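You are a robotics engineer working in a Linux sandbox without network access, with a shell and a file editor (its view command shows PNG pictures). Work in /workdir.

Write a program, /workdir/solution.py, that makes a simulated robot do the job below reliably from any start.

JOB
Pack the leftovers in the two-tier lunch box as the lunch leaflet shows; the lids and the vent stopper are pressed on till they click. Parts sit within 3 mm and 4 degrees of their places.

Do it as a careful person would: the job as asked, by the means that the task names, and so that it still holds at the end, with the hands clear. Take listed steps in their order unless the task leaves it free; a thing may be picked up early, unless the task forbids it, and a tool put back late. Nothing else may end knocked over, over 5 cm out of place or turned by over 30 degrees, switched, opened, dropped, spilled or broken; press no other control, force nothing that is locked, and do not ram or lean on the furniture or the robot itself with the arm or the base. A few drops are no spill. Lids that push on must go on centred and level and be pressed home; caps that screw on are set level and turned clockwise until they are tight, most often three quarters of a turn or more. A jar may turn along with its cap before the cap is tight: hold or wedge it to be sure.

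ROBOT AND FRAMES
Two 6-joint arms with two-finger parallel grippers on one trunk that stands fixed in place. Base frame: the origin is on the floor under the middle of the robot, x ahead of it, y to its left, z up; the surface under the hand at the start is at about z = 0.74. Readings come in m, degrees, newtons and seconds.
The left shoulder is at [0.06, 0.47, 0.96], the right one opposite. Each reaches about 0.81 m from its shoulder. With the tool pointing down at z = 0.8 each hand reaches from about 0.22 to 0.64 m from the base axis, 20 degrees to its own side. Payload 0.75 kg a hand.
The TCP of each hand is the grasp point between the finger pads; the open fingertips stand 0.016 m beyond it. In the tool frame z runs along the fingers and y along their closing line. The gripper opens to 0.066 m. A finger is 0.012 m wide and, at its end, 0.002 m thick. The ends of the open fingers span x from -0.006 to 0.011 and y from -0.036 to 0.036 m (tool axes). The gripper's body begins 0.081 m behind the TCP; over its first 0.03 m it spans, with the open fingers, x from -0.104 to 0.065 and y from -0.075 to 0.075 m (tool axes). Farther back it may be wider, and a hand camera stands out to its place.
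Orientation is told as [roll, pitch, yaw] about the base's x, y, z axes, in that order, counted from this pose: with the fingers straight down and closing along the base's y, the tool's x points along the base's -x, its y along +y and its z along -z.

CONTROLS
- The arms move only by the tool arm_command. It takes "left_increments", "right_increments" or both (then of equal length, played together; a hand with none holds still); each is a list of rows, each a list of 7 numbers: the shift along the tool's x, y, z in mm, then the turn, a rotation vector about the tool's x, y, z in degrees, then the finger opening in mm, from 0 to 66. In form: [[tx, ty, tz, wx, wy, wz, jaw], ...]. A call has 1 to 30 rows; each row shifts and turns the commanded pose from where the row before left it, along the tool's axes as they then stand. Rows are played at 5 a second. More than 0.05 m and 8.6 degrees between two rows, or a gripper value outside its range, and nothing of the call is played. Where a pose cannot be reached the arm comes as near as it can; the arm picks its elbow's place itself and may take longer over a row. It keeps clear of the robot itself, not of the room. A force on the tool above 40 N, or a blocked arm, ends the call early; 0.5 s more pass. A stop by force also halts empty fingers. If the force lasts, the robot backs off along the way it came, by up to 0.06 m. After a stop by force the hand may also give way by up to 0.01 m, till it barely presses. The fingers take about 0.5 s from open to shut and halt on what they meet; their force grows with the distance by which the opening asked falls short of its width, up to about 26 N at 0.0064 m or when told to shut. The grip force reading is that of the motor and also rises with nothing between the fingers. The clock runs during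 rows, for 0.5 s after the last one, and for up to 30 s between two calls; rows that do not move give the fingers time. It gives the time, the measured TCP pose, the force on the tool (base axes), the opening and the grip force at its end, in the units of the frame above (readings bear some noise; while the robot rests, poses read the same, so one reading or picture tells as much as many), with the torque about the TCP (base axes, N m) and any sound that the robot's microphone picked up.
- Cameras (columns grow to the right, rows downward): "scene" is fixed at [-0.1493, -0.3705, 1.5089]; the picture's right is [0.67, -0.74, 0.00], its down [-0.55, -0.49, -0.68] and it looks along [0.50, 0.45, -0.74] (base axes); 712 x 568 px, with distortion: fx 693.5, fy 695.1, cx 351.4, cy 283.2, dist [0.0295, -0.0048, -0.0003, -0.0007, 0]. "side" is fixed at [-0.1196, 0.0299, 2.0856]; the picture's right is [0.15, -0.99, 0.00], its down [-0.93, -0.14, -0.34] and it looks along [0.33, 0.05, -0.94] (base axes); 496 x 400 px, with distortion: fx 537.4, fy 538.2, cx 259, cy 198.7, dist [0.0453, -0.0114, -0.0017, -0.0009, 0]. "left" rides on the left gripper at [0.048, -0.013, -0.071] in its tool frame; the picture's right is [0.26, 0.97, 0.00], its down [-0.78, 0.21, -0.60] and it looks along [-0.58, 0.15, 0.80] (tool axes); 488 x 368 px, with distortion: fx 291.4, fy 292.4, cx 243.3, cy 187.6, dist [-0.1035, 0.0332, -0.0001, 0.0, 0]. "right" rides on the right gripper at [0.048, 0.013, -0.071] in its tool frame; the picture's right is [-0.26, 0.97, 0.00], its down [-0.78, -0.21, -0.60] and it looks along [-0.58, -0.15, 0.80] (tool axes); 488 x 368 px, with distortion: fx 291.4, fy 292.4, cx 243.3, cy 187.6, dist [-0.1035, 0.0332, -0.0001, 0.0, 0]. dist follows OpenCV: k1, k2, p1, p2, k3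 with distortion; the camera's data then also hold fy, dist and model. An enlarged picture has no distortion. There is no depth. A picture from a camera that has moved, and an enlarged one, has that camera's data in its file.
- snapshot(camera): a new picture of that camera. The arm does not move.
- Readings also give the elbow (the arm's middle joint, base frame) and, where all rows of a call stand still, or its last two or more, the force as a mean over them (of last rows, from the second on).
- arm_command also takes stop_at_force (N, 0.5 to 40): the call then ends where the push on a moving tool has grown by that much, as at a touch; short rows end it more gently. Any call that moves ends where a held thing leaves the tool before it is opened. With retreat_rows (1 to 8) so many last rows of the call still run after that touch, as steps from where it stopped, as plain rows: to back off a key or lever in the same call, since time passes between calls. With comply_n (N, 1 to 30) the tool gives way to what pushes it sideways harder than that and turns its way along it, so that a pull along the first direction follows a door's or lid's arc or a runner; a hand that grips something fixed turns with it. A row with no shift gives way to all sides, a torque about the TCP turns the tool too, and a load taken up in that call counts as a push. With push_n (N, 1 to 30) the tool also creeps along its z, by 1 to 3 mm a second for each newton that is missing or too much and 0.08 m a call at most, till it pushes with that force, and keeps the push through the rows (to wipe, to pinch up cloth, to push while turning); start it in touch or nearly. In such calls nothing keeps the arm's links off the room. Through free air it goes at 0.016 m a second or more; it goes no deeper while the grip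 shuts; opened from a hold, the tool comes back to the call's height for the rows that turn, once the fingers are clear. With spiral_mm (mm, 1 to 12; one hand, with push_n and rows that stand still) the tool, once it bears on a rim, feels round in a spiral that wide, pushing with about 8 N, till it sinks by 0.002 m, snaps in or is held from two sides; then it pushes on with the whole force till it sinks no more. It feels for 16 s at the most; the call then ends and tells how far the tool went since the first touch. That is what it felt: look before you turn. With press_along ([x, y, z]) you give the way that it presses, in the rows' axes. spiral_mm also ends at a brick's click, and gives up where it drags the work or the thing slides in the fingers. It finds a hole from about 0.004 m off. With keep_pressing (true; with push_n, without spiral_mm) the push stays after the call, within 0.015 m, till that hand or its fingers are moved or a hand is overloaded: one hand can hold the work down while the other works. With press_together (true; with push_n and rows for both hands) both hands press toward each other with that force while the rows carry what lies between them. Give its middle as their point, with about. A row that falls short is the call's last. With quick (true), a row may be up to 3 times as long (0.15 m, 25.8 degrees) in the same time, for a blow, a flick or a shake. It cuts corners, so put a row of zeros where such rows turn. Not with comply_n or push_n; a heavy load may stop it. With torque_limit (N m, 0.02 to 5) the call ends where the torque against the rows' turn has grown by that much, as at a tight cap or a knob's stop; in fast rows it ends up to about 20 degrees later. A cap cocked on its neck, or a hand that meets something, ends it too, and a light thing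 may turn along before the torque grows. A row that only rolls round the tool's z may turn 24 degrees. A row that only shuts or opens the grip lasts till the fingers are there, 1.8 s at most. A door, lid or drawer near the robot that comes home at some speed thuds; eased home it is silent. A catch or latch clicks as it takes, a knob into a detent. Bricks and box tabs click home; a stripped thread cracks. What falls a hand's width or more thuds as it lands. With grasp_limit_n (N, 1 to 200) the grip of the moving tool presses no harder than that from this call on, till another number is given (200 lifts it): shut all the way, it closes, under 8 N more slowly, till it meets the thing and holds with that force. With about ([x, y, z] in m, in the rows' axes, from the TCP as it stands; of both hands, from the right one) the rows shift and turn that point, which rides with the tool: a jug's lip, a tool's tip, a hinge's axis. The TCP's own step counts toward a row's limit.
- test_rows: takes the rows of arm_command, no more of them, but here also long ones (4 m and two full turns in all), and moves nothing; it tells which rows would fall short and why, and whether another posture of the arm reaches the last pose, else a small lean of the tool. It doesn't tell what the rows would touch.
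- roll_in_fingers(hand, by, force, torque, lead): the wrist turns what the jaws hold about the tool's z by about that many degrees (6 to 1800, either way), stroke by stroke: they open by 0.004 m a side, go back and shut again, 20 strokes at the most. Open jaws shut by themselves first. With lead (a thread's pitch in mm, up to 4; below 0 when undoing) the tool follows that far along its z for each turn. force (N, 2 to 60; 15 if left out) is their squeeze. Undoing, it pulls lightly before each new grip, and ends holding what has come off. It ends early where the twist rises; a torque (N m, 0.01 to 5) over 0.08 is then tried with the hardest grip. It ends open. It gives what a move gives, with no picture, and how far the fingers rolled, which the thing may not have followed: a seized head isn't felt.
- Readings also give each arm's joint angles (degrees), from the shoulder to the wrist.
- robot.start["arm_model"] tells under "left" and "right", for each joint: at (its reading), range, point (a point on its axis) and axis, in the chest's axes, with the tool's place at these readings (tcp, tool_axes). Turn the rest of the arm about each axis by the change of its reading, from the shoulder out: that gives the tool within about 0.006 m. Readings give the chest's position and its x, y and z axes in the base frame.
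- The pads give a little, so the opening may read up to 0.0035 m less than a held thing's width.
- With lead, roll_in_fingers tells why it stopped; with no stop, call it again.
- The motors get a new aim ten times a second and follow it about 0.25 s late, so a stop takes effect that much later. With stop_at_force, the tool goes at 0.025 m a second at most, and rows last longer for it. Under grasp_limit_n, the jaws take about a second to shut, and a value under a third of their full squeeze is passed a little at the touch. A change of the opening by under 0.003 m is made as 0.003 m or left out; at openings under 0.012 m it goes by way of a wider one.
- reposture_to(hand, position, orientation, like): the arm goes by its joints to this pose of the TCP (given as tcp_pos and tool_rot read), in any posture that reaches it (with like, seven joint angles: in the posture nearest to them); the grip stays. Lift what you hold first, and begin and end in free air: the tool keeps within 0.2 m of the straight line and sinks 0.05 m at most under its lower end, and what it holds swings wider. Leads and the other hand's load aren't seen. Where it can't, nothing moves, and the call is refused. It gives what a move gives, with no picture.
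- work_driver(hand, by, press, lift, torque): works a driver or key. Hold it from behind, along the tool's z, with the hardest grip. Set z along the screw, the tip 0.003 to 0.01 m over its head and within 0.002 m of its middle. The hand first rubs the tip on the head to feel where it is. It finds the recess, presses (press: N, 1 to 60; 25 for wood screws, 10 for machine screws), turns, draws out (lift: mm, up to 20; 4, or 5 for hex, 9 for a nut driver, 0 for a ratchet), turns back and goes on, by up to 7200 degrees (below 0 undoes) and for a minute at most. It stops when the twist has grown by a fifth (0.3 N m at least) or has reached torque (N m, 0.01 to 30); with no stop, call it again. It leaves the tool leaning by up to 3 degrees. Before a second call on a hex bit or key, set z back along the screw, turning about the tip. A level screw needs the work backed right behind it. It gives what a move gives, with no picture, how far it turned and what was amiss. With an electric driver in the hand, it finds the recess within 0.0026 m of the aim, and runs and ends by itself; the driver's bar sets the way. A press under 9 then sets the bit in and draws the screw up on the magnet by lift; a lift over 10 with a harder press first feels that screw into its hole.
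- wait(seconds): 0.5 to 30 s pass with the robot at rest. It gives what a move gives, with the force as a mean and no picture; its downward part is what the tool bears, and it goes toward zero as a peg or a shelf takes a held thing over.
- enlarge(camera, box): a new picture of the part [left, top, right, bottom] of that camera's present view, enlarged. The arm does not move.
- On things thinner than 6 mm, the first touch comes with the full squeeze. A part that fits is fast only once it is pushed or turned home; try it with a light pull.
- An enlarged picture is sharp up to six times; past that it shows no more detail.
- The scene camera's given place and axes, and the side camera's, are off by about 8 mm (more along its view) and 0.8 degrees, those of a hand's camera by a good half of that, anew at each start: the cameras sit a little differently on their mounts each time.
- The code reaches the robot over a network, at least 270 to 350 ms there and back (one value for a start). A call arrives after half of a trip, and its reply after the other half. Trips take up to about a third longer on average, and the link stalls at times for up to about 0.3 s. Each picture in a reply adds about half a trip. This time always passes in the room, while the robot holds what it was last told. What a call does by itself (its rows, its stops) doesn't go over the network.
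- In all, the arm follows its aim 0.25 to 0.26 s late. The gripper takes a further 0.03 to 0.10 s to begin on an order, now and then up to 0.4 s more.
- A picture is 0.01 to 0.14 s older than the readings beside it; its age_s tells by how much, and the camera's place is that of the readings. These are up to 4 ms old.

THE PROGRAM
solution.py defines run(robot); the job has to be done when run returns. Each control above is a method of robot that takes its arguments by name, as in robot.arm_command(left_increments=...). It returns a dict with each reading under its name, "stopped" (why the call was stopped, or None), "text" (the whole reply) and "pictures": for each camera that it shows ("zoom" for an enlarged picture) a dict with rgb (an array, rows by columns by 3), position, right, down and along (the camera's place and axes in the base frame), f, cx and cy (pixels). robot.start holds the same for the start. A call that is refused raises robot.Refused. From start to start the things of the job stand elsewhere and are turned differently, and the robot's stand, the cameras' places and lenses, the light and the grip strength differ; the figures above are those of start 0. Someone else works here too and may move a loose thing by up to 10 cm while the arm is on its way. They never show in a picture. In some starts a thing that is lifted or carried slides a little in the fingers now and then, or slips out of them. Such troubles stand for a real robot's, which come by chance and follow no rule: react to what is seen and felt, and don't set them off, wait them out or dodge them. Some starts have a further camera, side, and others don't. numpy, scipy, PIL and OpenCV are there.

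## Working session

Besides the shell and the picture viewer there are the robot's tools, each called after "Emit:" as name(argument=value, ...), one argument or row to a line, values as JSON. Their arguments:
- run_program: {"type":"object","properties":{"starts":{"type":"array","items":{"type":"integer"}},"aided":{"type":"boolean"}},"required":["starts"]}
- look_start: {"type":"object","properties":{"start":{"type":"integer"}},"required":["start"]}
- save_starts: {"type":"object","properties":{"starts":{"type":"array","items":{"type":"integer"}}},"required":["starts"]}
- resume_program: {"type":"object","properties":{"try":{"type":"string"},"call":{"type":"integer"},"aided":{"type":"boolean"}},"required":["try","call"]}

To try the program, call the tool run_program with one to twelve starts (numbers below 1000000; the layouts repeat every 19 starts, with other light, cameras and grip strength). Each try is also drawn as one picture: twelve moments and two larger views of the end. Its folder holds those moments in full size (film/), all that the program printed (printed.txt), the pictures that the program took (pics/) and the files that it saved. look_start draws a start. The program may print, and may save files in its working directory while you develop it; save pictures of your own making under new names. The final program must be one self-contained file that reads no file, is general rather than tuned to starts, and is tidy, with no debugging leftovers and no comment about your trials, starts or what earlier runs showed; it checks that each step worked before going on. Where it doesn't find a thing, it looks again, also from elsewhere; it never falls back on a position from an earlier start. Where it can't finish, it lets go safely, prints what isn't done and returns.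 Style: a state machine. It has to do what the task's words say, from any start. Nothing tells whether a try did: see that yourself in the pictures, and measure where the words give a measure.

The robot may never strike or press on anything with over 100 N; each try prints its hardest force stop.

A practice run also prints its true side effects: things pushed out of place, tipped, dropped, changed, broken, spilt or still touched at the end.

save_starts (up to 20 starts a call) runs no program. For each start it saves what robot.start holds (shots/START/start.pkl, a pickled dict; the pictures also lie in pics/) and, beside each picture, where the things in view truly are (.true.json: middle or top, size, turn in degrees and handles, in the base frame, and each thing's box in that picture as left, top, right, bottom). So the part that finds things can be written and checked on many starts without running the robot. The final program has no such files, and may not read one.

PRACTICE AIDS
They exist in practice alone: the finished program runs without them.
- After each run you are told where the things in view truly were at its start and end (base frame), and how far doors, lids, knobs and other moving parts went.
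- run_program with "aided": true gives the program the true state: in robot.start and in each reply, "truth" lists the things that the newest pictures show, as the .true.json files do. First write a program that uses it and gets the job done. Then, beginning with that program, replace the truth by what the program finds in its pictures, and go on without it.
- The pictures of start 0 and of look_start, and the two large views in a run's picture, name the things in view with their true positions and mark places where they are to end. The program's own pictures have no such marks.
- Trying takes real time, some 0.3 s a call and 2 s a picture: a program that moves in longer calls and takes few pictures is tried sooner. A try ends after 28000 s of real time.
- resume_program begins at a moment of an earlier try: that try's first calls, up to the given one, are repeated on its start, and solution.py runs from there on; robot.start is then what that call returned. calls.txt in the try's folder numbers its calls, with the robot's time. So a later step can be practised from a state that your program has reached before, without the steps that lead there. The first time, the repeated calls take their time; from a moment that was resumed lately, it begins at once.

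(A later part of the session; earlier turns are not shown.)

```bash
cd /workdir && cat src/55_scene.py src/50_survey.py && cat build.sh
```

```text
# ---------------------------------------------------------------- the scene

INVENTORY = {POT_LID: 2, PLUM: 2, SPINACH: 2, CUP: 2, CHICKEN: 2, LOWER_TIER: 1, BOX_LID: 1, UPPER_TIER: 1, POT: 2,
             RICE: 2, DIVIDER: 2, STOPPER: 1, TRAY: 1, MAT: 1, LEAFLET: 1}
DISTINCT = (POT_LID, PLUM, SPINACH, CUP, CHICKEN, LOWER_TIER, BOX_LID)
LOOKALIKES = {RICE: (POT, SPINACH), PLUM: (POT_LID,)}  # what may pass for a kind of thing when it glares or is in shade
NEAR_EDGE = 0.15
LOOSE = (CHICKEN, SPINACH, RICE, POT, SEALED_POT, CUP, PLUM)  # things that no seat holds in place


class Scene:
    """What stands on the table, as far as it has been seen."""

    def __init__(self):
        self.things = [Thing(DECK, np.eye(4))]
        self.missing = [kind for kind, count in INVENTORY.items() for _ in range(count)]
        self.margins = {LEAFLET: 6 * MM}  # by how much things count as larger than they are

    def all_of(self, *kinds):
        return [thing for thing in self.things if thing.kind in kinds]

    def packed(self):
        return [thing for thing in self.things if thing.packed]

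    def in_the_open(self):
        """The things that no tier or lid covers."""
        level = max((thing.pose[2, 3] for thing in self.packed() if thing.kind in COVERS), default=0.0)
        return [thing for thing in self.things if not thing.packed or thing.pose[2, 3] >= level]

    def add_find(self, thing):
        self.missing.remove(thing.kind)
        self.things.append(thing)

    def move_packed(self, change):
        for thing in self.packed():
            thing.pose = change @ thing.pose

    @contextmanager
    def without(self, things):
        self.things[:] = [thing for thing in self.things if thing not in things]
        try:
            yield
        finally:
            self.things.extend(things)

    @contextmanager
    def yielding(self, depth):
        """Lets the fingers wedge loose things aside by some depth."""
        margins, self.margins = self.margins, {**self.margins, **dict.fromkeys(LOOSE, -depth)}
        try:
            yield
        finally:
            self.margins = margins

    def under(self, point, own=None):
        """The topmost tray or tier that has a point over its floor, or None."""
        basins = [thing for thing in self.things if thing.kind.floor and thing is not own
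                  and np.all(np.abs(apply(inverse(thing.pose), point)[:2]) < thing.kind.size[:2] / 2)
                  and thing.pose[2, 3] < point[2]]
        return max(basins, key=lambda thing: thing.pose[2, 3], default=None)

    def ground(self, point, own=None):
        basin = self.under(point, own)
        if basin is None:
            return TABLE_Z
        return basin.kind.floor + (TABLE_Z if basin.kind in FIXTURES else basin.pose[2, 3])

    def set_on_ground(self, thing):
        ground = TABLE_Z if thing.kind in FIXTURES else self.ground(thing.middle, thing)
        thing.pose = raised(thing.pose, ground - thing.points[:, 2].min())

    def borne(self, thing):
        """Whether another thing lies between a thing's middle and the ground."""
        foot = np.r_[thing.middle[:2], self.ground(thing.middle, thing)]
        return self.clearance(np.linspace(foot, thing.middle, 30), [thing]).min() < 0

    def clearance(self, points, ignore=(), limit=12 * MM):
        """Distance from each point to the nearest thing, up to limit."""
        flat = points.reshape(-1, 3)
        room = np.minimum(flat[:, 2] - TABLE_Z + FLOOR_SLACK, limit)
        columns = flat.T.copy()
        for thing in [thing for thing in self.things if thing not in ignore]:
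            corners, margin = thing.points, self.margins.get(thing.kind, 0.0)
            low, high = corners.min(0) - limit - margin, corners.max(0) + limit + margin
            around = np.flatnonzero(np.all((columns > low[:, None]) & (columns < high[:, None]), 0))
            local = apply(inverse(thing.pose), flat[around])
            for least, most, offsets in thing.kind.solids if len(around) else ():
                near = np.all((local > least - limit - margin) & (local < most + limit + margin), 1)
                distances = (local[near] @ DIRECTIONS.T - offsets).max(1) - margin
                room[around[near]] = np.minimum(room[around[near]], distances)
        return room.reshape(points.shape[:-1])

    def free(self, outlines, own):
        """Which outlines, lying just over the ground, keep well away from the things and from the rims."""
        if not len(outlines):
            return np.zeros(0, bool)
        from_things = self.clearance(outlines + 20 * MM * UP, [own, *self.all_of(TRAY, MAT)], 22 * MM)
        from_small = self.clearance(outlines + 3 * MM * UP, [own, *self.all_of(TRAY, MAT)], 10 * MM)
        from_rims = self.clearance(outlines - MM * UP, [own], 7 * MM)
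        return (from_things.min(1) > 21 * MM) & (from_small.min(1) > 9 * MM) & (from_rims.min(1) > 5 * MM)

    def taken(self, thing):
        """Whether a find is only a part of something that is known already."""
        for other in self.things:
            if other.kind.colour == thing.kind.colour or other.kind in LOOKALIKES.get(thing.kind, ()):
                local = apply(inverse(other.pose), thing.middle)
                if np.all(np.abs(local[:2]) < other.kind.size[:2] / 2 + 3 * MM) and abs(local[2]) < 60 * MM:
                    return True
        return False

    def locate(self, kind, views, middle=TABLE_MIDDLE, radius=TABLE_RADIUS, depth=2):
        """Things of a kind that the views show near middle, and that are not known otherwise; the surest first."""
        finds = []
        for rest in kind.rests:
            lying = tilt_of(rest) > 1
            turns = 8 if lying and not kind.period else 2 if kind.period == 2 * np.pi else 1
            wide = int(np.clip(kind.size[0] / (10 * MM), 8, 24))
            covers = self.all_of(*{MAT: (BOX_LID, UPPER_TIER, DIVIDER), LEAFLET: (TRAY, MAT)}.get(kind, ()))
            for where in patches(views, kind, rest, middle, radius, covers, float(kind is MAT))[:6]:
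                if where[0, 3] < NEAR_EDGE or self.taken(Thing(kind, where)):
                    continue
                trials = []
                for yaw in np.arange(turns) * 2 * np.pi / turns:
                    centre = apply(where, kind.middle)
                    thing = Thing(kind, pose(centre, turn(UP * yaw)) @ shifted(where, -centre))
                    quality, seen = fit(thing, views, leeway(wide, depth, 15), (wide, wide // 2, 4, 3))
                    trials.append((quality * min(1.0, 0.5 + seen) * (0.9 if lying else 1.0), thing))
                quality, thing = max(trials, key=lambda trial: trial[0])
                rivals = (Thing(other, thing.pose) for other in LOOKALIKES.get(kind, ()))
                if all(fit(rival, views, leeway(8, 8), (8, 4, 3))[0] < 0.55 for rival in rivals):
                    finds.append((quality, thing))
        return sorted(finds, key=lambda find: -find[0])

    def take_stock(self, views, kinds, least=0.5):
        """Adds the things of some kinds that are missing and that the views show."""
        for kind in [kind for kind in dict.fromkeys(kinds) if kind in self.missing]:
            for quality, thing in self.locate(kind, views):
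                if quality > least and kind in self.missing and not self.taken(thing):
                    self.add_find(thing)
                    self.set_on_ground(thing)

    def register(self, views, reaches):
        """Adjusts the things and the calibration of the arms to all views together."""
        things = [thing for thing in self.things if thing.kind is not DECK]
        for thing in things:
            self.set_on_ground(thing)
        beliefs = [Belief([thing], leeway(15, 0.5 if self.all_of(TRAY, MAT)[1:] else 2, 10)) for thing in things]
        for reach in reaches:
            sightings = [Sighting(view, thing, reach) for view in views for thing in things]
            sightings = [s for s in sightings if s.seen > 0.25 and len(s.points) > 0.4 * s.visible]
            adjust(sightings, beliefs, {view.arm for view in views}, max(1.0, reach / 3), 2)


# ---------------------------------------------------------------- calibration

TABLE_MIDDLE = np.array([0.45, 0.1, TABLE_Z + 3 * MM])
TABLE_RADIUS = 0.68


def calibrate_mount(arm, pictures):
    """Finds how the camera sits on the hand from the outline of the open fingers."""
    view = View(arm, dict(pictures[-1], rgb=np.max([picture["rgb"] for picture in pictures], 0)))
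    fingers = Thing(Kind("fingers", "black", [finger(arm.gap, 1), finger(arm.gap, -1)]), arm.true_tool(view.q))
    firmness = 1 / np.r_[arm.ERROR_SPREAD[10:], 0.3] ** 2
    for depth in (0, -12 * MM, 12 * MM):
        arm.error[10:] = 0, 0, depth, 0, 0, 0
        for reach in (28, 24, 16, 10, 6, 4, 3, 3):
            sighting = Sighting(view, fingers, reach)
            for _ in range(3):
                miss, world, gradient = sighting.misses()
                moved = -np.c_[gradient, np.cross(world - view.camera[:3, 3], gradient)]
                jacobian = np.c_[moved @ np.kron(np.eye(2), view.camera[:3, :3]), np.ones(len(miss))]
                weight = 0.3 / ((reach / 6) ** 2 + 0.5 * miss ** 2)
                step = -np.linalg.solve(jacobian.T @ (jacobian * weight[:, None]) + np.diag(firmness),
                                        jacobian.T @ (weight * miss) + firmness * np.r_[arm.error[10:], sighting.swell])
                arm.error[10:] += step[:6]
                sighting.swell += step[6]
        if sighting.agreeing() > 0.57 * sighting.visible:
            arm.expected[10:] = arm.error[10:]
            arm.spread[10:] = leeway(0.2, 0.3, 0.15, 0.1)
            return


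def landmarks_in(view):
    """Sightings of the small things that cannot be mistaken, even with the camera's place in doubt."""
    found = []
    for kind in (POT_LID, PLUM, SPINACH, CUP):
        for where in patches([view], kind, np.eye(4), TABLE_MIDDLE, TABLE_RADIUS)[:3]:
            thing = Thing(kind, where)
            quality, seen = fit(thing, [view], leeway(10, 10), (8, 4, 3))
            if quality > 0.7 and seen > 0.6 and abs(thing.pose[2, 3] - TABLE_MIDDLE[2]) < 35 * MM:
                found.append(Sighting(view, thing, 3))
    return found


def rough_calibration(views):
    """Calibrates the arms view by view, matching the landmarks of each with those seen before."""
    beliefs, sightings = {}, []
    for view in views:
        fresh = landmarks_in(view)
        for s in fresh:
            ray = s.thing.pose[:3, 3] - view.camera[:3, 3]
            s.thing.pose = shifted(s.thing.pose, ray * (TABLE_MIDDLE[2] - s.thing.pose[2, 3]) / ray[2])
        pairs = [(s, thing, (thing.pose - s.thing.pose)[:2, 3]) for s in fresh for thing in beliefs
                 if thing.kind is s.thing.kind and norm((thing.pose - s.thing.pose)[:2, 3]) < 55 * MM]
        votes = [[(s, thing) for s, thing, other in pairs if norm(other - shift) < 18 * MM]
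                 for shift in sorted((pair[2] for pair in pairs), key=norm)]
        for s, thing in max(votes, key=len, default=[]):
            s.thing = thing
        for s in fresh:
            beliefs.setdefault(s.thing, Belief([s.thing], leeway(100, 2)))
        sightings += fresh
        for blur in (20, 5, 1.5):
            adjust(sightings, list(beliefs.values()), {s.view.arm for s in sightings}, blur, 2)
#!/bin/bash
cd /workdir; cat src/*.py > w/lib.py
if [ -n "$1" ]; then cat w/lib.py dev/rec.py "$@" > solution.py; else cp w/lib.py solution.py; fi
python3 -m py_compile solution.py
```

```bash
cd /workdir && cat src/80_job.py
```

```text
# ---------------------------------------------------------------- the job

class Step:
    """One part of the leaflet: a kind of thing and its place in mm, on the box's topmost tier or on its lid.

    The long side of the box runs along x, and row 1 is the one farther from the robot. A part that sits on
    another follows it by the share snug. Where the fingers have no room, they let it go from the height fall.
    """

    def __init__(self, kind, x, row, z, yaw=0, on=None, snug=0.0, fall=0):
        self.kind, self.x, self.row, self.z, self.yaw = kind, x * MM, row, z * MM, yaw * DEG
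        self.on, self.snug, self.fall = on, snug, fall * MM


ROWS, ROW_OFFSET = (1, -1), 31 * MM
STEPS = [
    Step(DIVIDER, 0, 0, 4, 90),
    *(Step(CHICKEN, -51, row, 4) for row in ROWS),
    *(Step(SPINACH, -52, row, 26, on=CHICKEN, snug=0.5) for row in ROWS),  # the chicken slopes toward the divider
    *(Step(RICE, 51, row, 4) for row in ROWS),
    Step(UPPER_TIER, 0, 0, 48),
    Step(DIVIDER, 0, 0, 10, 90),
    *(Step(POT, -51, row, 10) for row in ROWS),
    *(step for row in ROWS for step in (Step(POT_LID, -51, row, 29, on=POT, snug=1.0),
                                        Step(SEALED_POT, -51, row, 10))),
    *(Step(CUP, 51, row, 10) for row in ROWS),
    *(Step(PLUM, 51, row, 14, on=CUP, snug=0.5, fall=10) for row in ROWS),
    Step(BOX_LID, 0, 0, 45),
    Step(STOPPER, 0, 0, 29),
]
# How far off, in mm and degrees, a part is left: when it is set, when it is hard to get at, and when a seat holds it.
EXACT, FAIR, SEATED = (1.15, 2.5), (1.9, 3.2), (3.0, 2.7)

# Tool poses from which the table is surveyed: x, y, z, yaw and pitch.
OUTLOOKS = {
    "right": [(0.38, -0.26, 1.06, 0, 20), (0.33, -0.12, 1.06, 0, 15), (0.30, -0.04, 0.98, 90, 10),
              (0.30, -0.08, 0.92, 30, 5), (0.38, -0.08, 0.97, -90, 10), (0.46, -0.20, 1.02, -165, 15),
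              (0.46, -0.20, 0.96, -10, 5)],
    "left": [(0.33, 0.08, 1.04, -60, 15), (0.30, 0.03, 0.97, -90, 10), (0.34, 0.04, 0.92, -60, 0),
             (0.34, 0.20, 1.06, 0, 15), (0.45, 0.20, 1.02, -165, 15), (0.38, 0.42, 1.06, 0, 20),
             (0.38, 0.26, 0.97, 90, 10), (0.42, 0.52, 0.96, -60, 10)],
}
PATIENCE = 10  # setbacks that one step may have
AWKWARD = 7.0  # the cost of a leg from which on it is not worth a slight correction
HARDEST_PUSH = 33.0
SHORT_LIFT, LAST_GAP, IN_THE_CUP = 4 * MM, 1.2 * MM, 7 * MM


class Job:
    """The state machine. Each state is a method that returns the next state."""

    def __init__(self, robot):
        self.robot, self.scene = robot, Scene()
        self.arms = [Arm(robot, "right"), Arm(robot, "left")]
        self.planner, self.eyes = Planner(self.scene, self.arms), Eyes(robot, self.scene)
        self.todo, self.doubtful, self.taken_up = list(STEPS), [], []
        self.placed = {}  # the step of each thing that is done
        self.box, self.far_row = None, 1  # the topmost tier or lid, and the side of its far row
        self.arm, self.thing, self.leg = self.arms[0], None, None
        self.previewed = self.origin = self.last_seen = None
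        self.setbacks = self.corrections = self.relays = self.jams = 0

    def run(self):
        state = self.survey
        while state:
            try:
                state = state()
            except (Interrupted, OutOfReach, self.robot.Refused, ValueError, cv2.error) as trouble:
                self.arm = getattr(trouble, "arm", self.arm)
                state = self.setback(self.recover)

    def setback(self, remedy):
        """Counts a setback. When patience is at an end, only what puts the load down is still tried."""
        self.setbacks += 1
        self.planner.whim = 0.5 * (self.setbacks - 1)
        if self.setbacks > PATIENCE + 5:
            return self.report
        if self.setbacks > PATIENCE + 3 and self.arm.load:
            return self.let_go
        if self.setbacks > PATIENCE and remedy != self.recover:
            return self.put_back if self.arm.load else self.finish
        return remedy

    # -- places

    @property
    def step(self):
        return self.todo[0]

    @property
    def clicked(self):
        return any(arm.clicked for arm in self.arms)

    def contents(self):
        """The loose things in the open tier."""
        return [thing for thing in self.scene.in_the_open() if thing.packed and thing.kind in LOOSE]

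    def nominal_goal(self, step):
        proud = step.kind.press.proud if step.kind.press and not self.clicked else 0.0
        return self.box.pose @ flat_pose(step.x, step.row * self.far_row * ROW_OFFSET, step.z + proud, step.yaw)

    def base(self, step):
        """The packed thing that a step's part sits on, or None."""
        return min((thing for thing in self.scene.packed() if thing.kind is step.on),
                   key=lambda thing: norm((thing.pose - self.nominal_goal(step))[:2, 3]), default=None)

    def goal(self, step=None):
        step = step or self.step
        goal, base = self.nominal_goal(step), self.base(step)
        return shifted(goal, step.snug * (base.pose - goal)[:3, 3] * (1, 1, 0)) if base else goal

    def destination(self):
        """Where the thing of the present leg is to be let go."""
        if not self.leg.last:
            return self.leg.place
        return self.goal() @ pose(self.leg.offset) @ self.leg.place

    def over_destination(self):
        return self.planner.hover(self.destination() @ inverse(self.arm.held), self.arm.gap, self.arm.load_points)

    def in_place(self, thing, shift, yaw):
        """Whether a thing stands upright within so many mm and degrees of its goal."""
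        off, period = inverse(self.goal(self.placed.get(thing))) @ thing.pose, thing.kind.period
        turned = abs(wrap(yaw_of(off), period)) if period else 0.0
        return norm(off[:2, 3]) < shift * MM and turned < yaw * DEG and tilt_of(off) < 20 * DEG and not thing.upturned

    # -- moves

    def travel(self, arm, target):
        self.planner.make_way(arm)
        self.arm = arm
        arm.follow(self.planner.way(arm, target))

    def close_in(self, arm, target, thing):
        """Looks from afar, then from the pose that target gives; tells whether a thing is where it should be."""
        self.travel(arm, self.planner.afar(target(), arm.load_points))
        self.eyes.look()
        if thing and self.eyes.misses(thing):
            return False
        arm.move(target())
        self.eyes.look()
        return not (thing and self.eyes.misses(thing))

    def lower(self, tool, entry):
        """Brings the tool down by stages from the height entry over a pose; tells whether the way was free."""
        arm, entry = self.arm, max(entry, 3 * MM)
        arm.move(raised(tool, entry), step=10 * MM)
        arm.settle(raised(tool, entry), 0.5 * MM, height_weight=0.35)
        for height in np.linspace(entry, 0, int(entry / (11 * MM)) + 2)[1:]:
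            for _ in range(2):  # friction alone may hold the arm back once
                arm.move(raised(tool, height), step=6 * MM)
                if (arm.tool - tool)[2, 3] < height + 3.2 * MM:
                    break
            else:
                return False
        return True

    def withdraw(self):
        """Takes the fingers away from what they touched, up to where they can open wide."""
        with suppress(OutOfReach):
            self.arm.move(self.planner.stand_off(self.arm.tool), step=9 * MM)
        self.arm.fingers(WIDE_OPEN, 1, grasp_limit_n=FIRM)

    def tour(self, arm, shift=(0, 0)):
        """Views of the table from all outlooks of an arm, shifted sideways, and their pictures."""
        self.arm, views, pictures = arm, [], []
        arm.error = arm.surveyed
        for outlook in OUTLOOKS[arm.side]:
            with suppress(OutOfReach):
                arm.move(shifted(tool_pose(*outlook), (*shift, 0)), step=45 * MM)
                pictures.append(self.eyes.picture(arm))
                views.append(View(arm, pictures[-1], self.scene.things))
        arm.move(parking(arm), step=45 * MM)
        return views, pictures

    def look_round(self, kind, middle, levels):
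        """Looks at a place from three sides; returns the clearest unknown thing of a kind near it, or None."""
        vantages = list(self.planner.vantages(np.r_[middle[:2], max(levels)], 0.24 + kind.size[0] / 2))
        if not vantages:
            return None
        self.eyes.begin(vantages[0][0], {})
        for arm, tool in vantages:
            self.travel(arm, tool)
            self.eyes.look()
        finds = [(quality, thing) for level in levels
                 for quality, thing in self.scene.locate(kind, self.eyes.views, np.r_[middle[:2], level], 0.16, 8)
                 if thing.points[:, 2].min() > TABLE_Z - 7 * MM]
        quality, thing = max(finds, key=lambda find: find[0], default=(0.0, None))
        return thing if quality > 0.55 else None

    def forget(self, thing):
        """Gives up the known place of a thing."""
        if thing in self.scene.things:
            self.scene.things.remove(thing)
        self.scene.missing.append(thing.kind)
        self.last_seen = thing.middle

    def lose(self, thing):
        self.forget(thing)
        return self.setback(self.search)

    # -- states: finding

    def survey(self):
        """Calibrates both arms and finds the things."""
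        for self.arm in self.arms:
            self.arm.reposture(raised(parking(self.arm), 0.1))
        views = []
        for arm in self.arms:
            own, pictures = self.tour(arm)
            arm.balance = white_balance(pictures)
            calibrate_mount(arm, pictures)
            views += own
        for view in views:
            view.hide_fingers()
        rough_calibration(views)
        self.scene.take_stock(views, DISTINCT, 0.3)
        self.scene.register(views, (20, 12, 8, 4))
        self.scene.take_stock(views, INVENTORY)
        self.scene.register(views, (5, 3, 3))
        for arm in self.arms:
            arm.surveyed = arm.error
        return self.sweep if self.scene.missing else self.choose

    def sweep(self):
        """Looks over the whole table again, from other places, for what is missing."""
        angle, views = 2.4 * self.setbacks, []
        for arm in self.arms:
            self.travel(arm, parking(arm))
            views += self.tour(arm, (0.02 * np.cos(angle) - 0.02, 0.04 * np.sin(angle)))[0]
        for view in views:
            view.hide_fingers()
        self.scene.take_stock(views, self.scene.missing)
        return self.choose

    def search(self):
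        """Looks round the place where the present step's thing was last."""
        levels = [TABLE_MIDDLE[2]]
        if norm((self.last_seen - self.box.middle)[:2]) < 0.16:
            levels.append(self.goal()[2, 3])
        thing = self.look_round(self.step.kind, self.last_seen, levels)
        if thing:
            self.scene.add_find(thing)
            if not self.scene.borne(thing):
                self.scene.set_on_ground(thing)
                fit(thing, self.eyes.views, leeway(4, 0, 5), (8, 4, 3))
            self.thing, thing.inspected = thing, True
            thing.elusive = self.setbacks > 0 and norm((thing.middle - self.last_seen)[:2]) < 5 * MM
        return self.choose

    def find_box(self):
        """Looks round the place where the box was."""
        box = self.box
        with self.scene.without(self.scene.packed()):
            found = self.look_round(box.kind, box.middle, [box.pose[2, 3]])
        if found is None:
            return self.setback(self.find_box)
        yaw = yaw_of(box.pose) + wrap(yaw_of(found.pose) - yaw_of(box.pose), np.pi)
        self.scene.move_packed(flat_pose(*found.pose[:2, 3], box.pose[2, 3], yaw) @ inverse(box.pose))
        return self.choose

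    def claim_box(self):
        """Takes the lower tier as the box, with the chicken's end toward the nearer shoulder."""
        if LOWER_TIER in self.scene.missing:
            return self.setback(self.sweep)
        self.box = self.scene.all_of(LOWER_TIER)[0]
        self.box.packed = True
        nearest = min((arm.shoulder - self.box.middle for arm in self.arms), key=norm)
        if self.box.pose[:3, 0] @ nearest > 0:
            self.box.pose = self.box.pose @ flat_pose(0, 0, 0, np.pi)
        self.far_row = -np.sign(self.box.pose[:3, 1] @ nearest)
        return self.choose

    # -- states: packing

    def choose(self):
        if not self.todo or self.setbacks > PATIENCE:
            return self.finish
        if self.box is None:
            return self.claim_box
        kind = self.step.kind
        if kind in self.scene.missing:
            return self.setback(self.sweep if self.last_seen is None or self.setbacks % 3 == 2 else self.search)
        if self.thing not in self.scene.things:
            self.thing = min((thing for thing in self.scene.all_of(kind) if not thing.packed),
                             key=lambda thing: self.planner.trouble(thing, self.goal()))
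        if kind is STOPPER and not self.thing.inspected:  # from afar it looks the same standing and lying
            self.forget(self.thing)
            return self.search
        if self.in_place(self.thing, 6, 10):
            self.thing.packed = True
            return self.press if kind.press and not self.clicked else self.check
        return self.plan

    def plan(self):
        thing, before = self.thing, self.leg
        fall = 0.0 if self.in_place(thing, 9, 20) else self.step.fall
        goal = raised(self.goal(), fall)
        fair = self.corrections > 0 and self.in_place(thing, *FAIR)
        leg = self.leg = self.planner.plan(thing, goal, bold=not fair)
        self.jams = 0
        if fair and (leg is None or leg.cost > AWKWARD):
            return self.tick_off
        if leg is None:
            return self.lose(thing)
        if not leg.last:
            self.relays += 1
            return self.approach if self.relays < 3 else self.setback(self.approach)
        way = difference(thing.pose @ leg.twin, leg.place)
        leg.short = thing.packed and thing.kind in LOOSE and norm(way[:3]) < 9 * MM and norm(way[3:]) < 20 * DEG
        leg.place, leg.offset = inverse(goal) @ leg.place, fall * UP
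        line = leg.closing_line
        if leg.short and before and before.last and before.arm is leg.arm and before.closing_line @ line > 0.8:
            miss = (inverse(goal) @ thing.pose)[:3, 3]  # the same grip tends to miss to the same side
            leg.offset = np.clip((before.offset - 0.6 * miss) @ line, -2.5 * MM, 2.5 * MM) * line
        return self.approach if leg.short else self.preview

    def preview(self):
        """Looks at the goal with the empty hand, in the posture in which the thing will be brought."""
        arm, grip, base = self.leg.arm, self.leg.grip, self.base(self.step)
        bulk = apply(inverse(grip), self.thing.kind.bulk)
        self.eyes.begin(arm, {thing: leeway(1.5, 0.3, 1) for thing in (self.thing, base) if thing})
        if not self.close_in(arm, lambda: self.planner.hover(self.destination() @ grip, WIDE_OPEN, bulk), self.box):
            return self.setback(self.find_box)
        self.previewed = arm.error, self.box.pose
        return self.approach

    def approach(self):
        leg, thing = self.leg, self.thing
        self.eyes.begin(leg.arm, {} if leg.short else {thing: leeway(4, 0.7, 5)})
        found = self.close_in(leg.arm, lambda: self.planner.stand_off(thing.pose @ leg.twin @ leg.grip),
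                              None if thing.elusive else thing)
        if not found:
            return self.lose(thing)
        if thing.kind is STOPPER and tilt_of(thing.pose) < 30 * DEG and self.eyes.sees_stem(thing) != thing.upturned:
            thing.pose, self.relays = thing.pose @ TURNED_OVER, 0
            if not self.scene.borne(thing):
                self.scene.set_on_ground(thing)
            return self.setback(self.plan)
        return self.grasp

    def grasp(self):
        arm, thing, hold = self.arm, self.thing, self.thing.kind.hold
        self.origin = thing.pose @ self.leg.twin
        tool = raised(self.origin @ self.leg.grip, 0.0 if thing.packed else -hold.sink)
        arm.fingers(self.leg.opening, 1)
        arm.move(backed(tool, 22 * MM), step=15 * MM)
        arm.settle(backed(tool, 22 * MM), 1.2 * MM, 3)
        arm.move(tool, step=8 * MM)
        if arm.settle(tool, 0.9 * MM, 4, 0.9) > 4.5 * MM:
            self.withdraw()
            return self.lose(thing)
        self.scene.things.remove(thing)
        arm.load, arm.held = thing, inverse(self.leg.grip)
        thing.packed = thing.elusive = False
        arm.fingers(0.0, 2, grasp_limit_n=hold.squeeze)
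        if (arm.tool - tool)[2, 3] > 1.8 * MM + hold.sink:  # the hand has crept up, so that the grip is shallow
            arm.fingers(self.leg.opening)
            arm.settle(tool, 0.9 * MM, 4, 0.9)
            arm.fingers(0.0)
        if arm.holding:  # the fingers centre it along their closing line only
            arm.held = shifted(arm.held, (inverse(arm.tool) @ self.origin - arm.held)[:3, 3] * (1, 0, 1))
            arm.move(raised(arm.tool, SHORT_LIFT) if self.leg.short
                     else self.planner.hover(arm.tool, hold.width, arm.load_points), step=12 * MM)
        if not arm.holding:
            return self.dropped
        return self.set_down if self.leg.short else self.carry

    def carry(self):
        arm, error = self.arm, None
        if self.leg.last:
            error, box_pose = self.previewed
            self.scene.move_packed(box_pose @ inverse(self.box.pose))
        self.eyes.begin(arm, {}, error)
        watched = self.box if self.leg.last and self.step.kind not in COVERS else None
        found = self.close_in(arm, self.over_destination, watched)
        if not arm.holding:
            return self.dropped
        return self.set_down if found else self.setback(self.put_back)

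    def set_down(self):
        tool = raised(self.destination() @ inverse(self.arm.held), LAST_GAP)
        free = self.lower(tool, 0.0 if self.leg.short else (self.over_destination() - tool)[2, 3] - 9 * MM)
        if free and self.leg.last and self.thing.kind in LOOSE:
            self.arm.settle(tool, 0.35 * MM, 7, 0.3)
        if free or self.leg.short or not self.leg.last:
            return self.release
        self.arm.move(self.over_destination(), step=10 * MM)
        self.jams += 1
        return self.carry if self.jams < 3 else self.setback(self.put_back)

    def release(self):
        arm, thing = self.arm, self.thing
        thing.pose, thing.packed = self.goal() if self.leg.last else self.leg.place, self.leg.last
        for rider in self.scene.packed():
            above = (rider.pose - self.origin)[:3, 3]
            if norm(above[:2]) < IN_THE_CUP and 0 < above[2] < thing.kind.size[2] + 2 * MM:
                rider.pose = shifted(rider.pose, (thing.pose - self.origin)[:3, 3])
        self.scene.things.append(thing)
        arm.load = None
        arm.fingers(max(release_opening(thing.kind.hold), arm.gap + RELEASE), 2)
        self.withdraw()
        return self.choose

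    def press(self):
        """Presses a lid or the stopper harder and harder till it clicks."""
        thing, press = self.thing, self.thing.kind.press
        arm, grip = self.planner.touch(thing)
        self.eyes.begin(arm, {thing: leeway(3, 1, 2)})
        if not self.close_in(arm, lambda: self.planner.stand_off(thing.pose @ grip), thing):
            return self.lose(thing)
        if not self.in_place(thing, 5, 4):
            return self.setback(self.plan)
        tool = thing.pose @ grip
        arm.fingers(press.gap, 1)
        seated = self.lower(raised(tool, LAST_GAP / 2), 10 * MM)
        for force in range(8, 48, 4) if seated else ():
            clicked = self.clicked
            arm.push(arm.joints_for(raised(tool, (arm.tool - tool)[2, 3]), arm.q), [force - 2, force, force])
            if clicked or arm.force[2] > HARDEST_PUSH:
                arm.push(arm.q, [force * 2 / 3, force / 3, 0])
                break
        self.withdraw()
        if not self.clicked:
            return self.setback(self.press if seated and self.setbacks % 2 == 0 else self.plan)
        thing.pose = raised(thing.pose, (self.goal() - thing.pose)[2, 3])
        return self.tick_off if thing.kind is POT_LID else self.check

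    def check(self):
        """Measures from above where the part has come to sit, and has it set again if it is off."""
        thing, kind = self.thing, self.thing.kind
        for arm, tool in self.planner.vantages(self.box.pose[:3, 3] + 30 * MM * UP, 0.29):
            self.eyes.begin(arm, {**dict.fromkeys(self.contents(), leeway(2, 0.3, 2)), thing: leeway(4, 0.3, 5)})
            self.travel(arm, tool)
            self.eyes.look()
            self.eyes.look(ROUND_SIGHT)
            if kind not in COVERS and self.eyes.misses(self.box):
                return self.setback(self.find_box)
            if not self.eyes.misses(thing):
                break
        else:
            return self.lose(thing)
        limits = SEATED if kind not in LOOSE else FAIR if kind is POT else EXACT  # a pot is set again once it is closed
        if self.in_place(thing, *np.add(limits, 0.2 * max(0, self.corrections - 1))):
            return self.tick_off
        self.corrections += 1
        if self.corrections < 7 and not self.clicked:
            return self.plan
        if not self.clicked:
            self.doubtful.append(kind)
        return self.tick_off

    def tick_off(self):
        thing, base, scene = self.thing, self.base(self.step), self.scene
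        thing.pose = raised(thing.pose, (self.goal() - thing.pose)[2, 3])
        if thing.kind is DIVIDER:
            thing.pose = self.goal()
        elif thing.kind is POT_LID:
            scene.things[:] = [other for other in scene.things if other not in (thing, base)]
            scene.things.append(Thing(SEALED_POT, raised(thing.pose, (base.pose - thing.pose)[2, 3])))
        elif thing.kind in COVERS:
            scene.things[:] = [other for other in scene.things
                               if other is thing or other.kind.floor or not other.packed]
            yaw = yaw_of(self.box.pose) + wrap(yaw_of(thing.pose) - yaw_of(self.box.pose), np.pi)
            self.box, thing.pose = thing, flat_pose(*thing.pose[:3, 3], yaw)
        self.placed[thing] = self.todo.pop(0)
        self.thing = self.leg = self.last_seen = None
        self.setbacks = self.corrections = self.relays = self.planner.whim = 0
        for arm in self.arms:
            arm.clicked = False
        return self.choose if thing.kind is POT_LID else self.audit

    def audit(self):
        """Takes up again the step of a part that the last check shows to be shifted or gone."""
        for thing in self.contents():
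            step = self.placed.get(thing)
            if step is None or self.taken_up.count(step) >= 3 or thing.kind is POT:
                continue  # an open pot may glare; it is judged once its lid is on
            gone = self.eyes.misses(thing)
            if gone or not self.in_place(thing, *FAIR):
                self.todo.insert(0, self.placed.pop(thing))
                self.taken_up.append(step)
                self.thing = thing
                return self.lose(thing) if gone else self.plan
        return self.choose

    # -- states: trouble and the end

    def recover(self):
        """Frees the arm after a move that was cut short."""
        arm = self.arm
        arm.regain(25 * MM if arm.tool[2, 3] < TABLE_Z + 0.22 else 0.0)
        if arm.load:
            return self.put_back if arm.holding else self.dropped
        self.withdraw()
        return self.choose if self.scene.all_of(*INVENTORY) else self.survey

    def dropped(self):
        arm, thing = self.arm, self.thing
        back = (self.origin - arm.tool @ arm.held)[:3, 3]  # the hand has gone on for a moment since the thing fell
        thing.pose, arm.load = shifted(arm.tool @ arm.held, back * 50 * MM / max(norm(back), 0.1)), None
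        arm.fingers(self.leg.opening, 1)
        self.withdraw()
        return self.lose(thing)

    def put_back(self):
        self.leg.place, self.leg.last, self.leg.short = self.origin, False, False
        return self.carry

    def let_go(self):
        """Lowers the load straight down till it rests on something, and opens the hand."""
        arm = self.arm
        arm.command, height = arm.read, apply(arm.tool, arm.load_points)[:, 2].min() - TABLE_Z
        with suppress(Interrupted):
            arm.play([raised(arm.read, -depth) for depth in np.arange(0, height, 4 * MM)], stop_at_force=8)
        arm.command, arm.load = arm.read, None
        arm.fingers(min(WIDE_OPEN, arm.gap + 10 * MM))
        arm.regain(80 * MM)
        return self.finish

    def finish(self):
        for arm in self.arms:
            self.travel(arm, parking(arm))
        return self.report

    def report(self):
        if self.todo:
            print("Not done:", ", ".join(step.kind.name for step in self.todo))
        if self.doubtful:
            print("Perhaps out of place:", ", ".join(kind.name for kind in self.doubtful))
        if not self.todo and not self.doubtful:
            print("The lunch box is packed.")


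def run(robot):
    Job(robot).run()
```

```bash
cd /workdir && cat w/t100.py w/t101.py w/par.sh; ls runs/035_start1010 runs/035_start1010/pics runs/036_start1043 runs/036_start1043/pics | head -60; ls shots | head -80
```

```text
from clean import *
for run in sys.argv[1:]:
    n=run.split('start')[1]
    if not os.path.exists('shots/%s/start.pkl'%n):
        os.makedirs('shots/'+n,exist_ok=True); st=pickle.load(open(run+'/log.pkl','rb'))[0]; pickle.dump(st,open('shots/%s/start.pkl'%n,'wb'))
    c=Clean(run); sc=c.survey()
    tr=[u for f in glob.glob(run+'/log.pkl') for u in pickle.load(open(f,'rb'))[0].get('truth') or [] if KN.get(u['name']) in (RICE,PLUM)]
    print(run,'missing',[k.name for k in sc.missing],['%.0f'%(1e3*min(norm(t.middle-u['centre']) for t in sc.all_of(KN[u['name']]))) for u in tr])
from clean import *
import lib
old=Scene.locate; KEEP={}
def loc(s,kind,views,*a,**k):
    if kind is LEAFLET:
        print([(t.kind.name,np.round(t.pose[:3,3]*1e3).tolist(),round(yaw_of(t.pose)/DEG)) for t in s.all_of(TRAY,MAT)])
        for w in patches(views,kind,np.eye(4),TABLE_MIDDLE,TABLE_RADIUS,s.all_of(TRAY,MAT),0.0)[:6]:
            t=Thing(kind,w); r=fit(t,views,leeway(24,2,15),(24,12,4,3)); print('patch',np.round(w[:3,3]*1e3),round(yaw_of(w)/DEG),'->',np.round(t.pose[:3,3]*1e3),round(yaw_of(t.pose)/DEG),np.round(r,2))
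        sv=pickle.load(open('runs/035_start1010/saves.pkl','rb'))[0]
        for p in sv['things']:
            if p[0] in('leaflet','tray','mat'): print('run',p[0],p[1][:3,3]*1e3,yaw_of(p[1])/DEG)
            if p[0]=='leaflet': t=Thing(kind,p[1]); print(fit(t,views,leeway(24,2,15),(24,12,4,3)),t.pose[:3,3]*1e3)
        sys.exit()
    return old(s,kind,views,*a,**k)
Scene.locate=loc
c=Clean('runs/035_start1010'); sc=c.survey()
#!/bin/bash
# par.sh script args... : runs script on the args split over two processes
export OMP_NUM_THREADS=1 OPENBLAS_NUM_THREADS=1; s=$1; shift; A=("$@"); n=$(( (${#A[@]}+1)/2 ))
python3 $s ${A[@]:0:$n} > w/o1 2>&1 & python3 $s ${A[@]:$n} > w/o2 2>&1; wait; cat w/o1 w/o2
runs/035_start1010:
calls.txt
dev.txt
film.png
log.pkl
ov
printed.txt
saves.pkl
series.pkl
solution.py

runs/036_start1043:
calls.txt
film.png
printed.txt
solution.py
0
1
10
1003
1006
1007
1009
1010
1012
1016
1029
1031
1035
1036
1040
1043
11
12
13
14
15
16
17
18
2
20
21
22
28
3
4
5
6
7
8
9ls: cannot access 'runs/035_start1010/pics': No such file or directory
ls: cannot access 'runs/036_start1043/pics': No such file or directory
```

```bash
cd /workdir && cat w/clean.py; ls -la runs/035_start1010; find runs -name pics -maxdepth 2 | head -30; find runs -name "*.png" -path "*pics*" | wc -l; nproc; free -g; cat w/judge.py
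```

```text
"""Replay helpers for clean runs (needs shots/START/start.pkl)."""
from data import *
class Clean:
    def __init__(s,run):
        s.run=run; n=run.split('start')[1]; r=R(); r.start=pickle.load(open('shots/%s/start.pkl'%n,'rb')); s.robot=r
        s.arms={k:Arm(r,k) for k in('right','left')}
        E=[int(l.split()[0]) for l in open(run+'/calls.txt') if 'enlarge' in l]
        s.files=dict(zip(E,sorted(glob.glob(run+'/pics/*_zoom.png'),key=lambda f:int(f.split('/')[-1].split('_')[0]))))
    def pic(s,n):
        f=s.files[n]; j=json.load(open(f[:-3]+'json')); j['rgb']=cv2.imread(f)[:,:,::-1].copy(); return j
    def seat(s,side,n):
        a=s.arms[side]; t=camera_pose(s.pic(n))@inverse(a.mount)
        for roll in (0,1,-1,2,-2,3,-3):
            for pan in (0,-.8,.8):
                q=a.solve(t,a.zero*0+np.radians(s.robot.start[side+'_joint angles'])[a.JOINTS]+(pan,0,0,0,0,roll))
                if q is not None and np.all((q>a.limits[:,0])&(q<a.limits[:,1])): a.q=q; return a
        raise Exception('no posture')
    def survey(s):
        N=list(s.files)[:15]; views=[]; sc=s.scene=Scene()
        for side,ns in (('right',N[:7]),('left',N[7:])):
            P=[s.pic(n) for n in ns]; views+=[View(s.seat(side,n),p,sc.things) for n,p in zip(ns,P)]
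            a=s.arms[side]; a.balance=white_balance(P); calibrate_mount(a,P)
        for v in views: v.hide_fingers()
        rough_calibration(views); sc.take_stock(views,DISTINCT,.3); sc.register(views,(20,12,8,4)); sc.take_stock(views,INVENTORY); sc.register(views,(5,3,3))
        for a in s.arms.values(): a.surveyed=a.error
        return sc
total 10504
drwxr-xr-x   3 agent agent    4096 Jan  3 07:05 .
drwxr-xr-x 163 agent agent    4096 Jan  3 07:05 ..
-rw-r--r--   1 agent agent   27709 Jan  1  1970 calls.txt
-rw-r--r--   1 agent agent   58486 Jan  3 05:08 dev.txt
-rw-r--r--   1 agent agent 1269552 Jan  1  1970 film.png
-rw-r--r--   1 agent agent 7761788 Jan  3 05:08 log.pkl
drwxr-xr-x   2 agent agent    4096 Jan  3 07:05 ov
-rw-r--r--   1 agent agent     451 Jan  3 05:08 printed.txt
-rw-r--r--   1 agent agent  346609 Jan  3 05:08 saves.pkl
-rw-r--r--   1 agent agent 1150557 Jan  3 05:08 series.pkl
-rw-r--r--   1 agent agent  115172 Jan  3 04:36 solution.py
runs/002_start3/pics
1
2
               total        used        free      shared  buff/cache   available
Mem:               3           0           2           0           1           3
Swap:              0           0           0
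"""stdin: lines 'start | L x y yaw | U x y yaw | d x y yaw | c x y yaw | s x y | r .. | p | u | m | T x y yaw' (mm)"""
import sys,numpy as np
for line in sys.stdin:
    if '|' not in line: continue
    P=[p.split() for p in line.split('|')]; name=P[0][0]; B={p[0]:np.array(p[1:],float) for p in P[1:] if p[0] in 'LU'}; out=[]; worst=0
    for p in P[1:]:
        k=p[0]; v=np.array(p[1:],float)
        if k=='L': continue
        b=B['U' if k in 'pumDT' else 'L']; a=np.radians(b[2]); R=np.array([[np.cos(a),np.sin(a)],[-np.sin(a),np.cos(a)]]); o=R@(v[:2]-b[:2])
        if k in 'csrpum': o=o-np.sign(o)*(51,31)
        d=np.hypot(*o); y=(v[2]-b[2]+45)%90-45 if len(v)>2 else 0; worst=max(worst,d)
        out.append('%s%.1f%s%s'%(k,d,'/%d'%y if abs(y)>1 else '','*' if d>2.5 or abs(y)>3 else ''))
    print(name,'worst %.1f:'%worst,*out)
```

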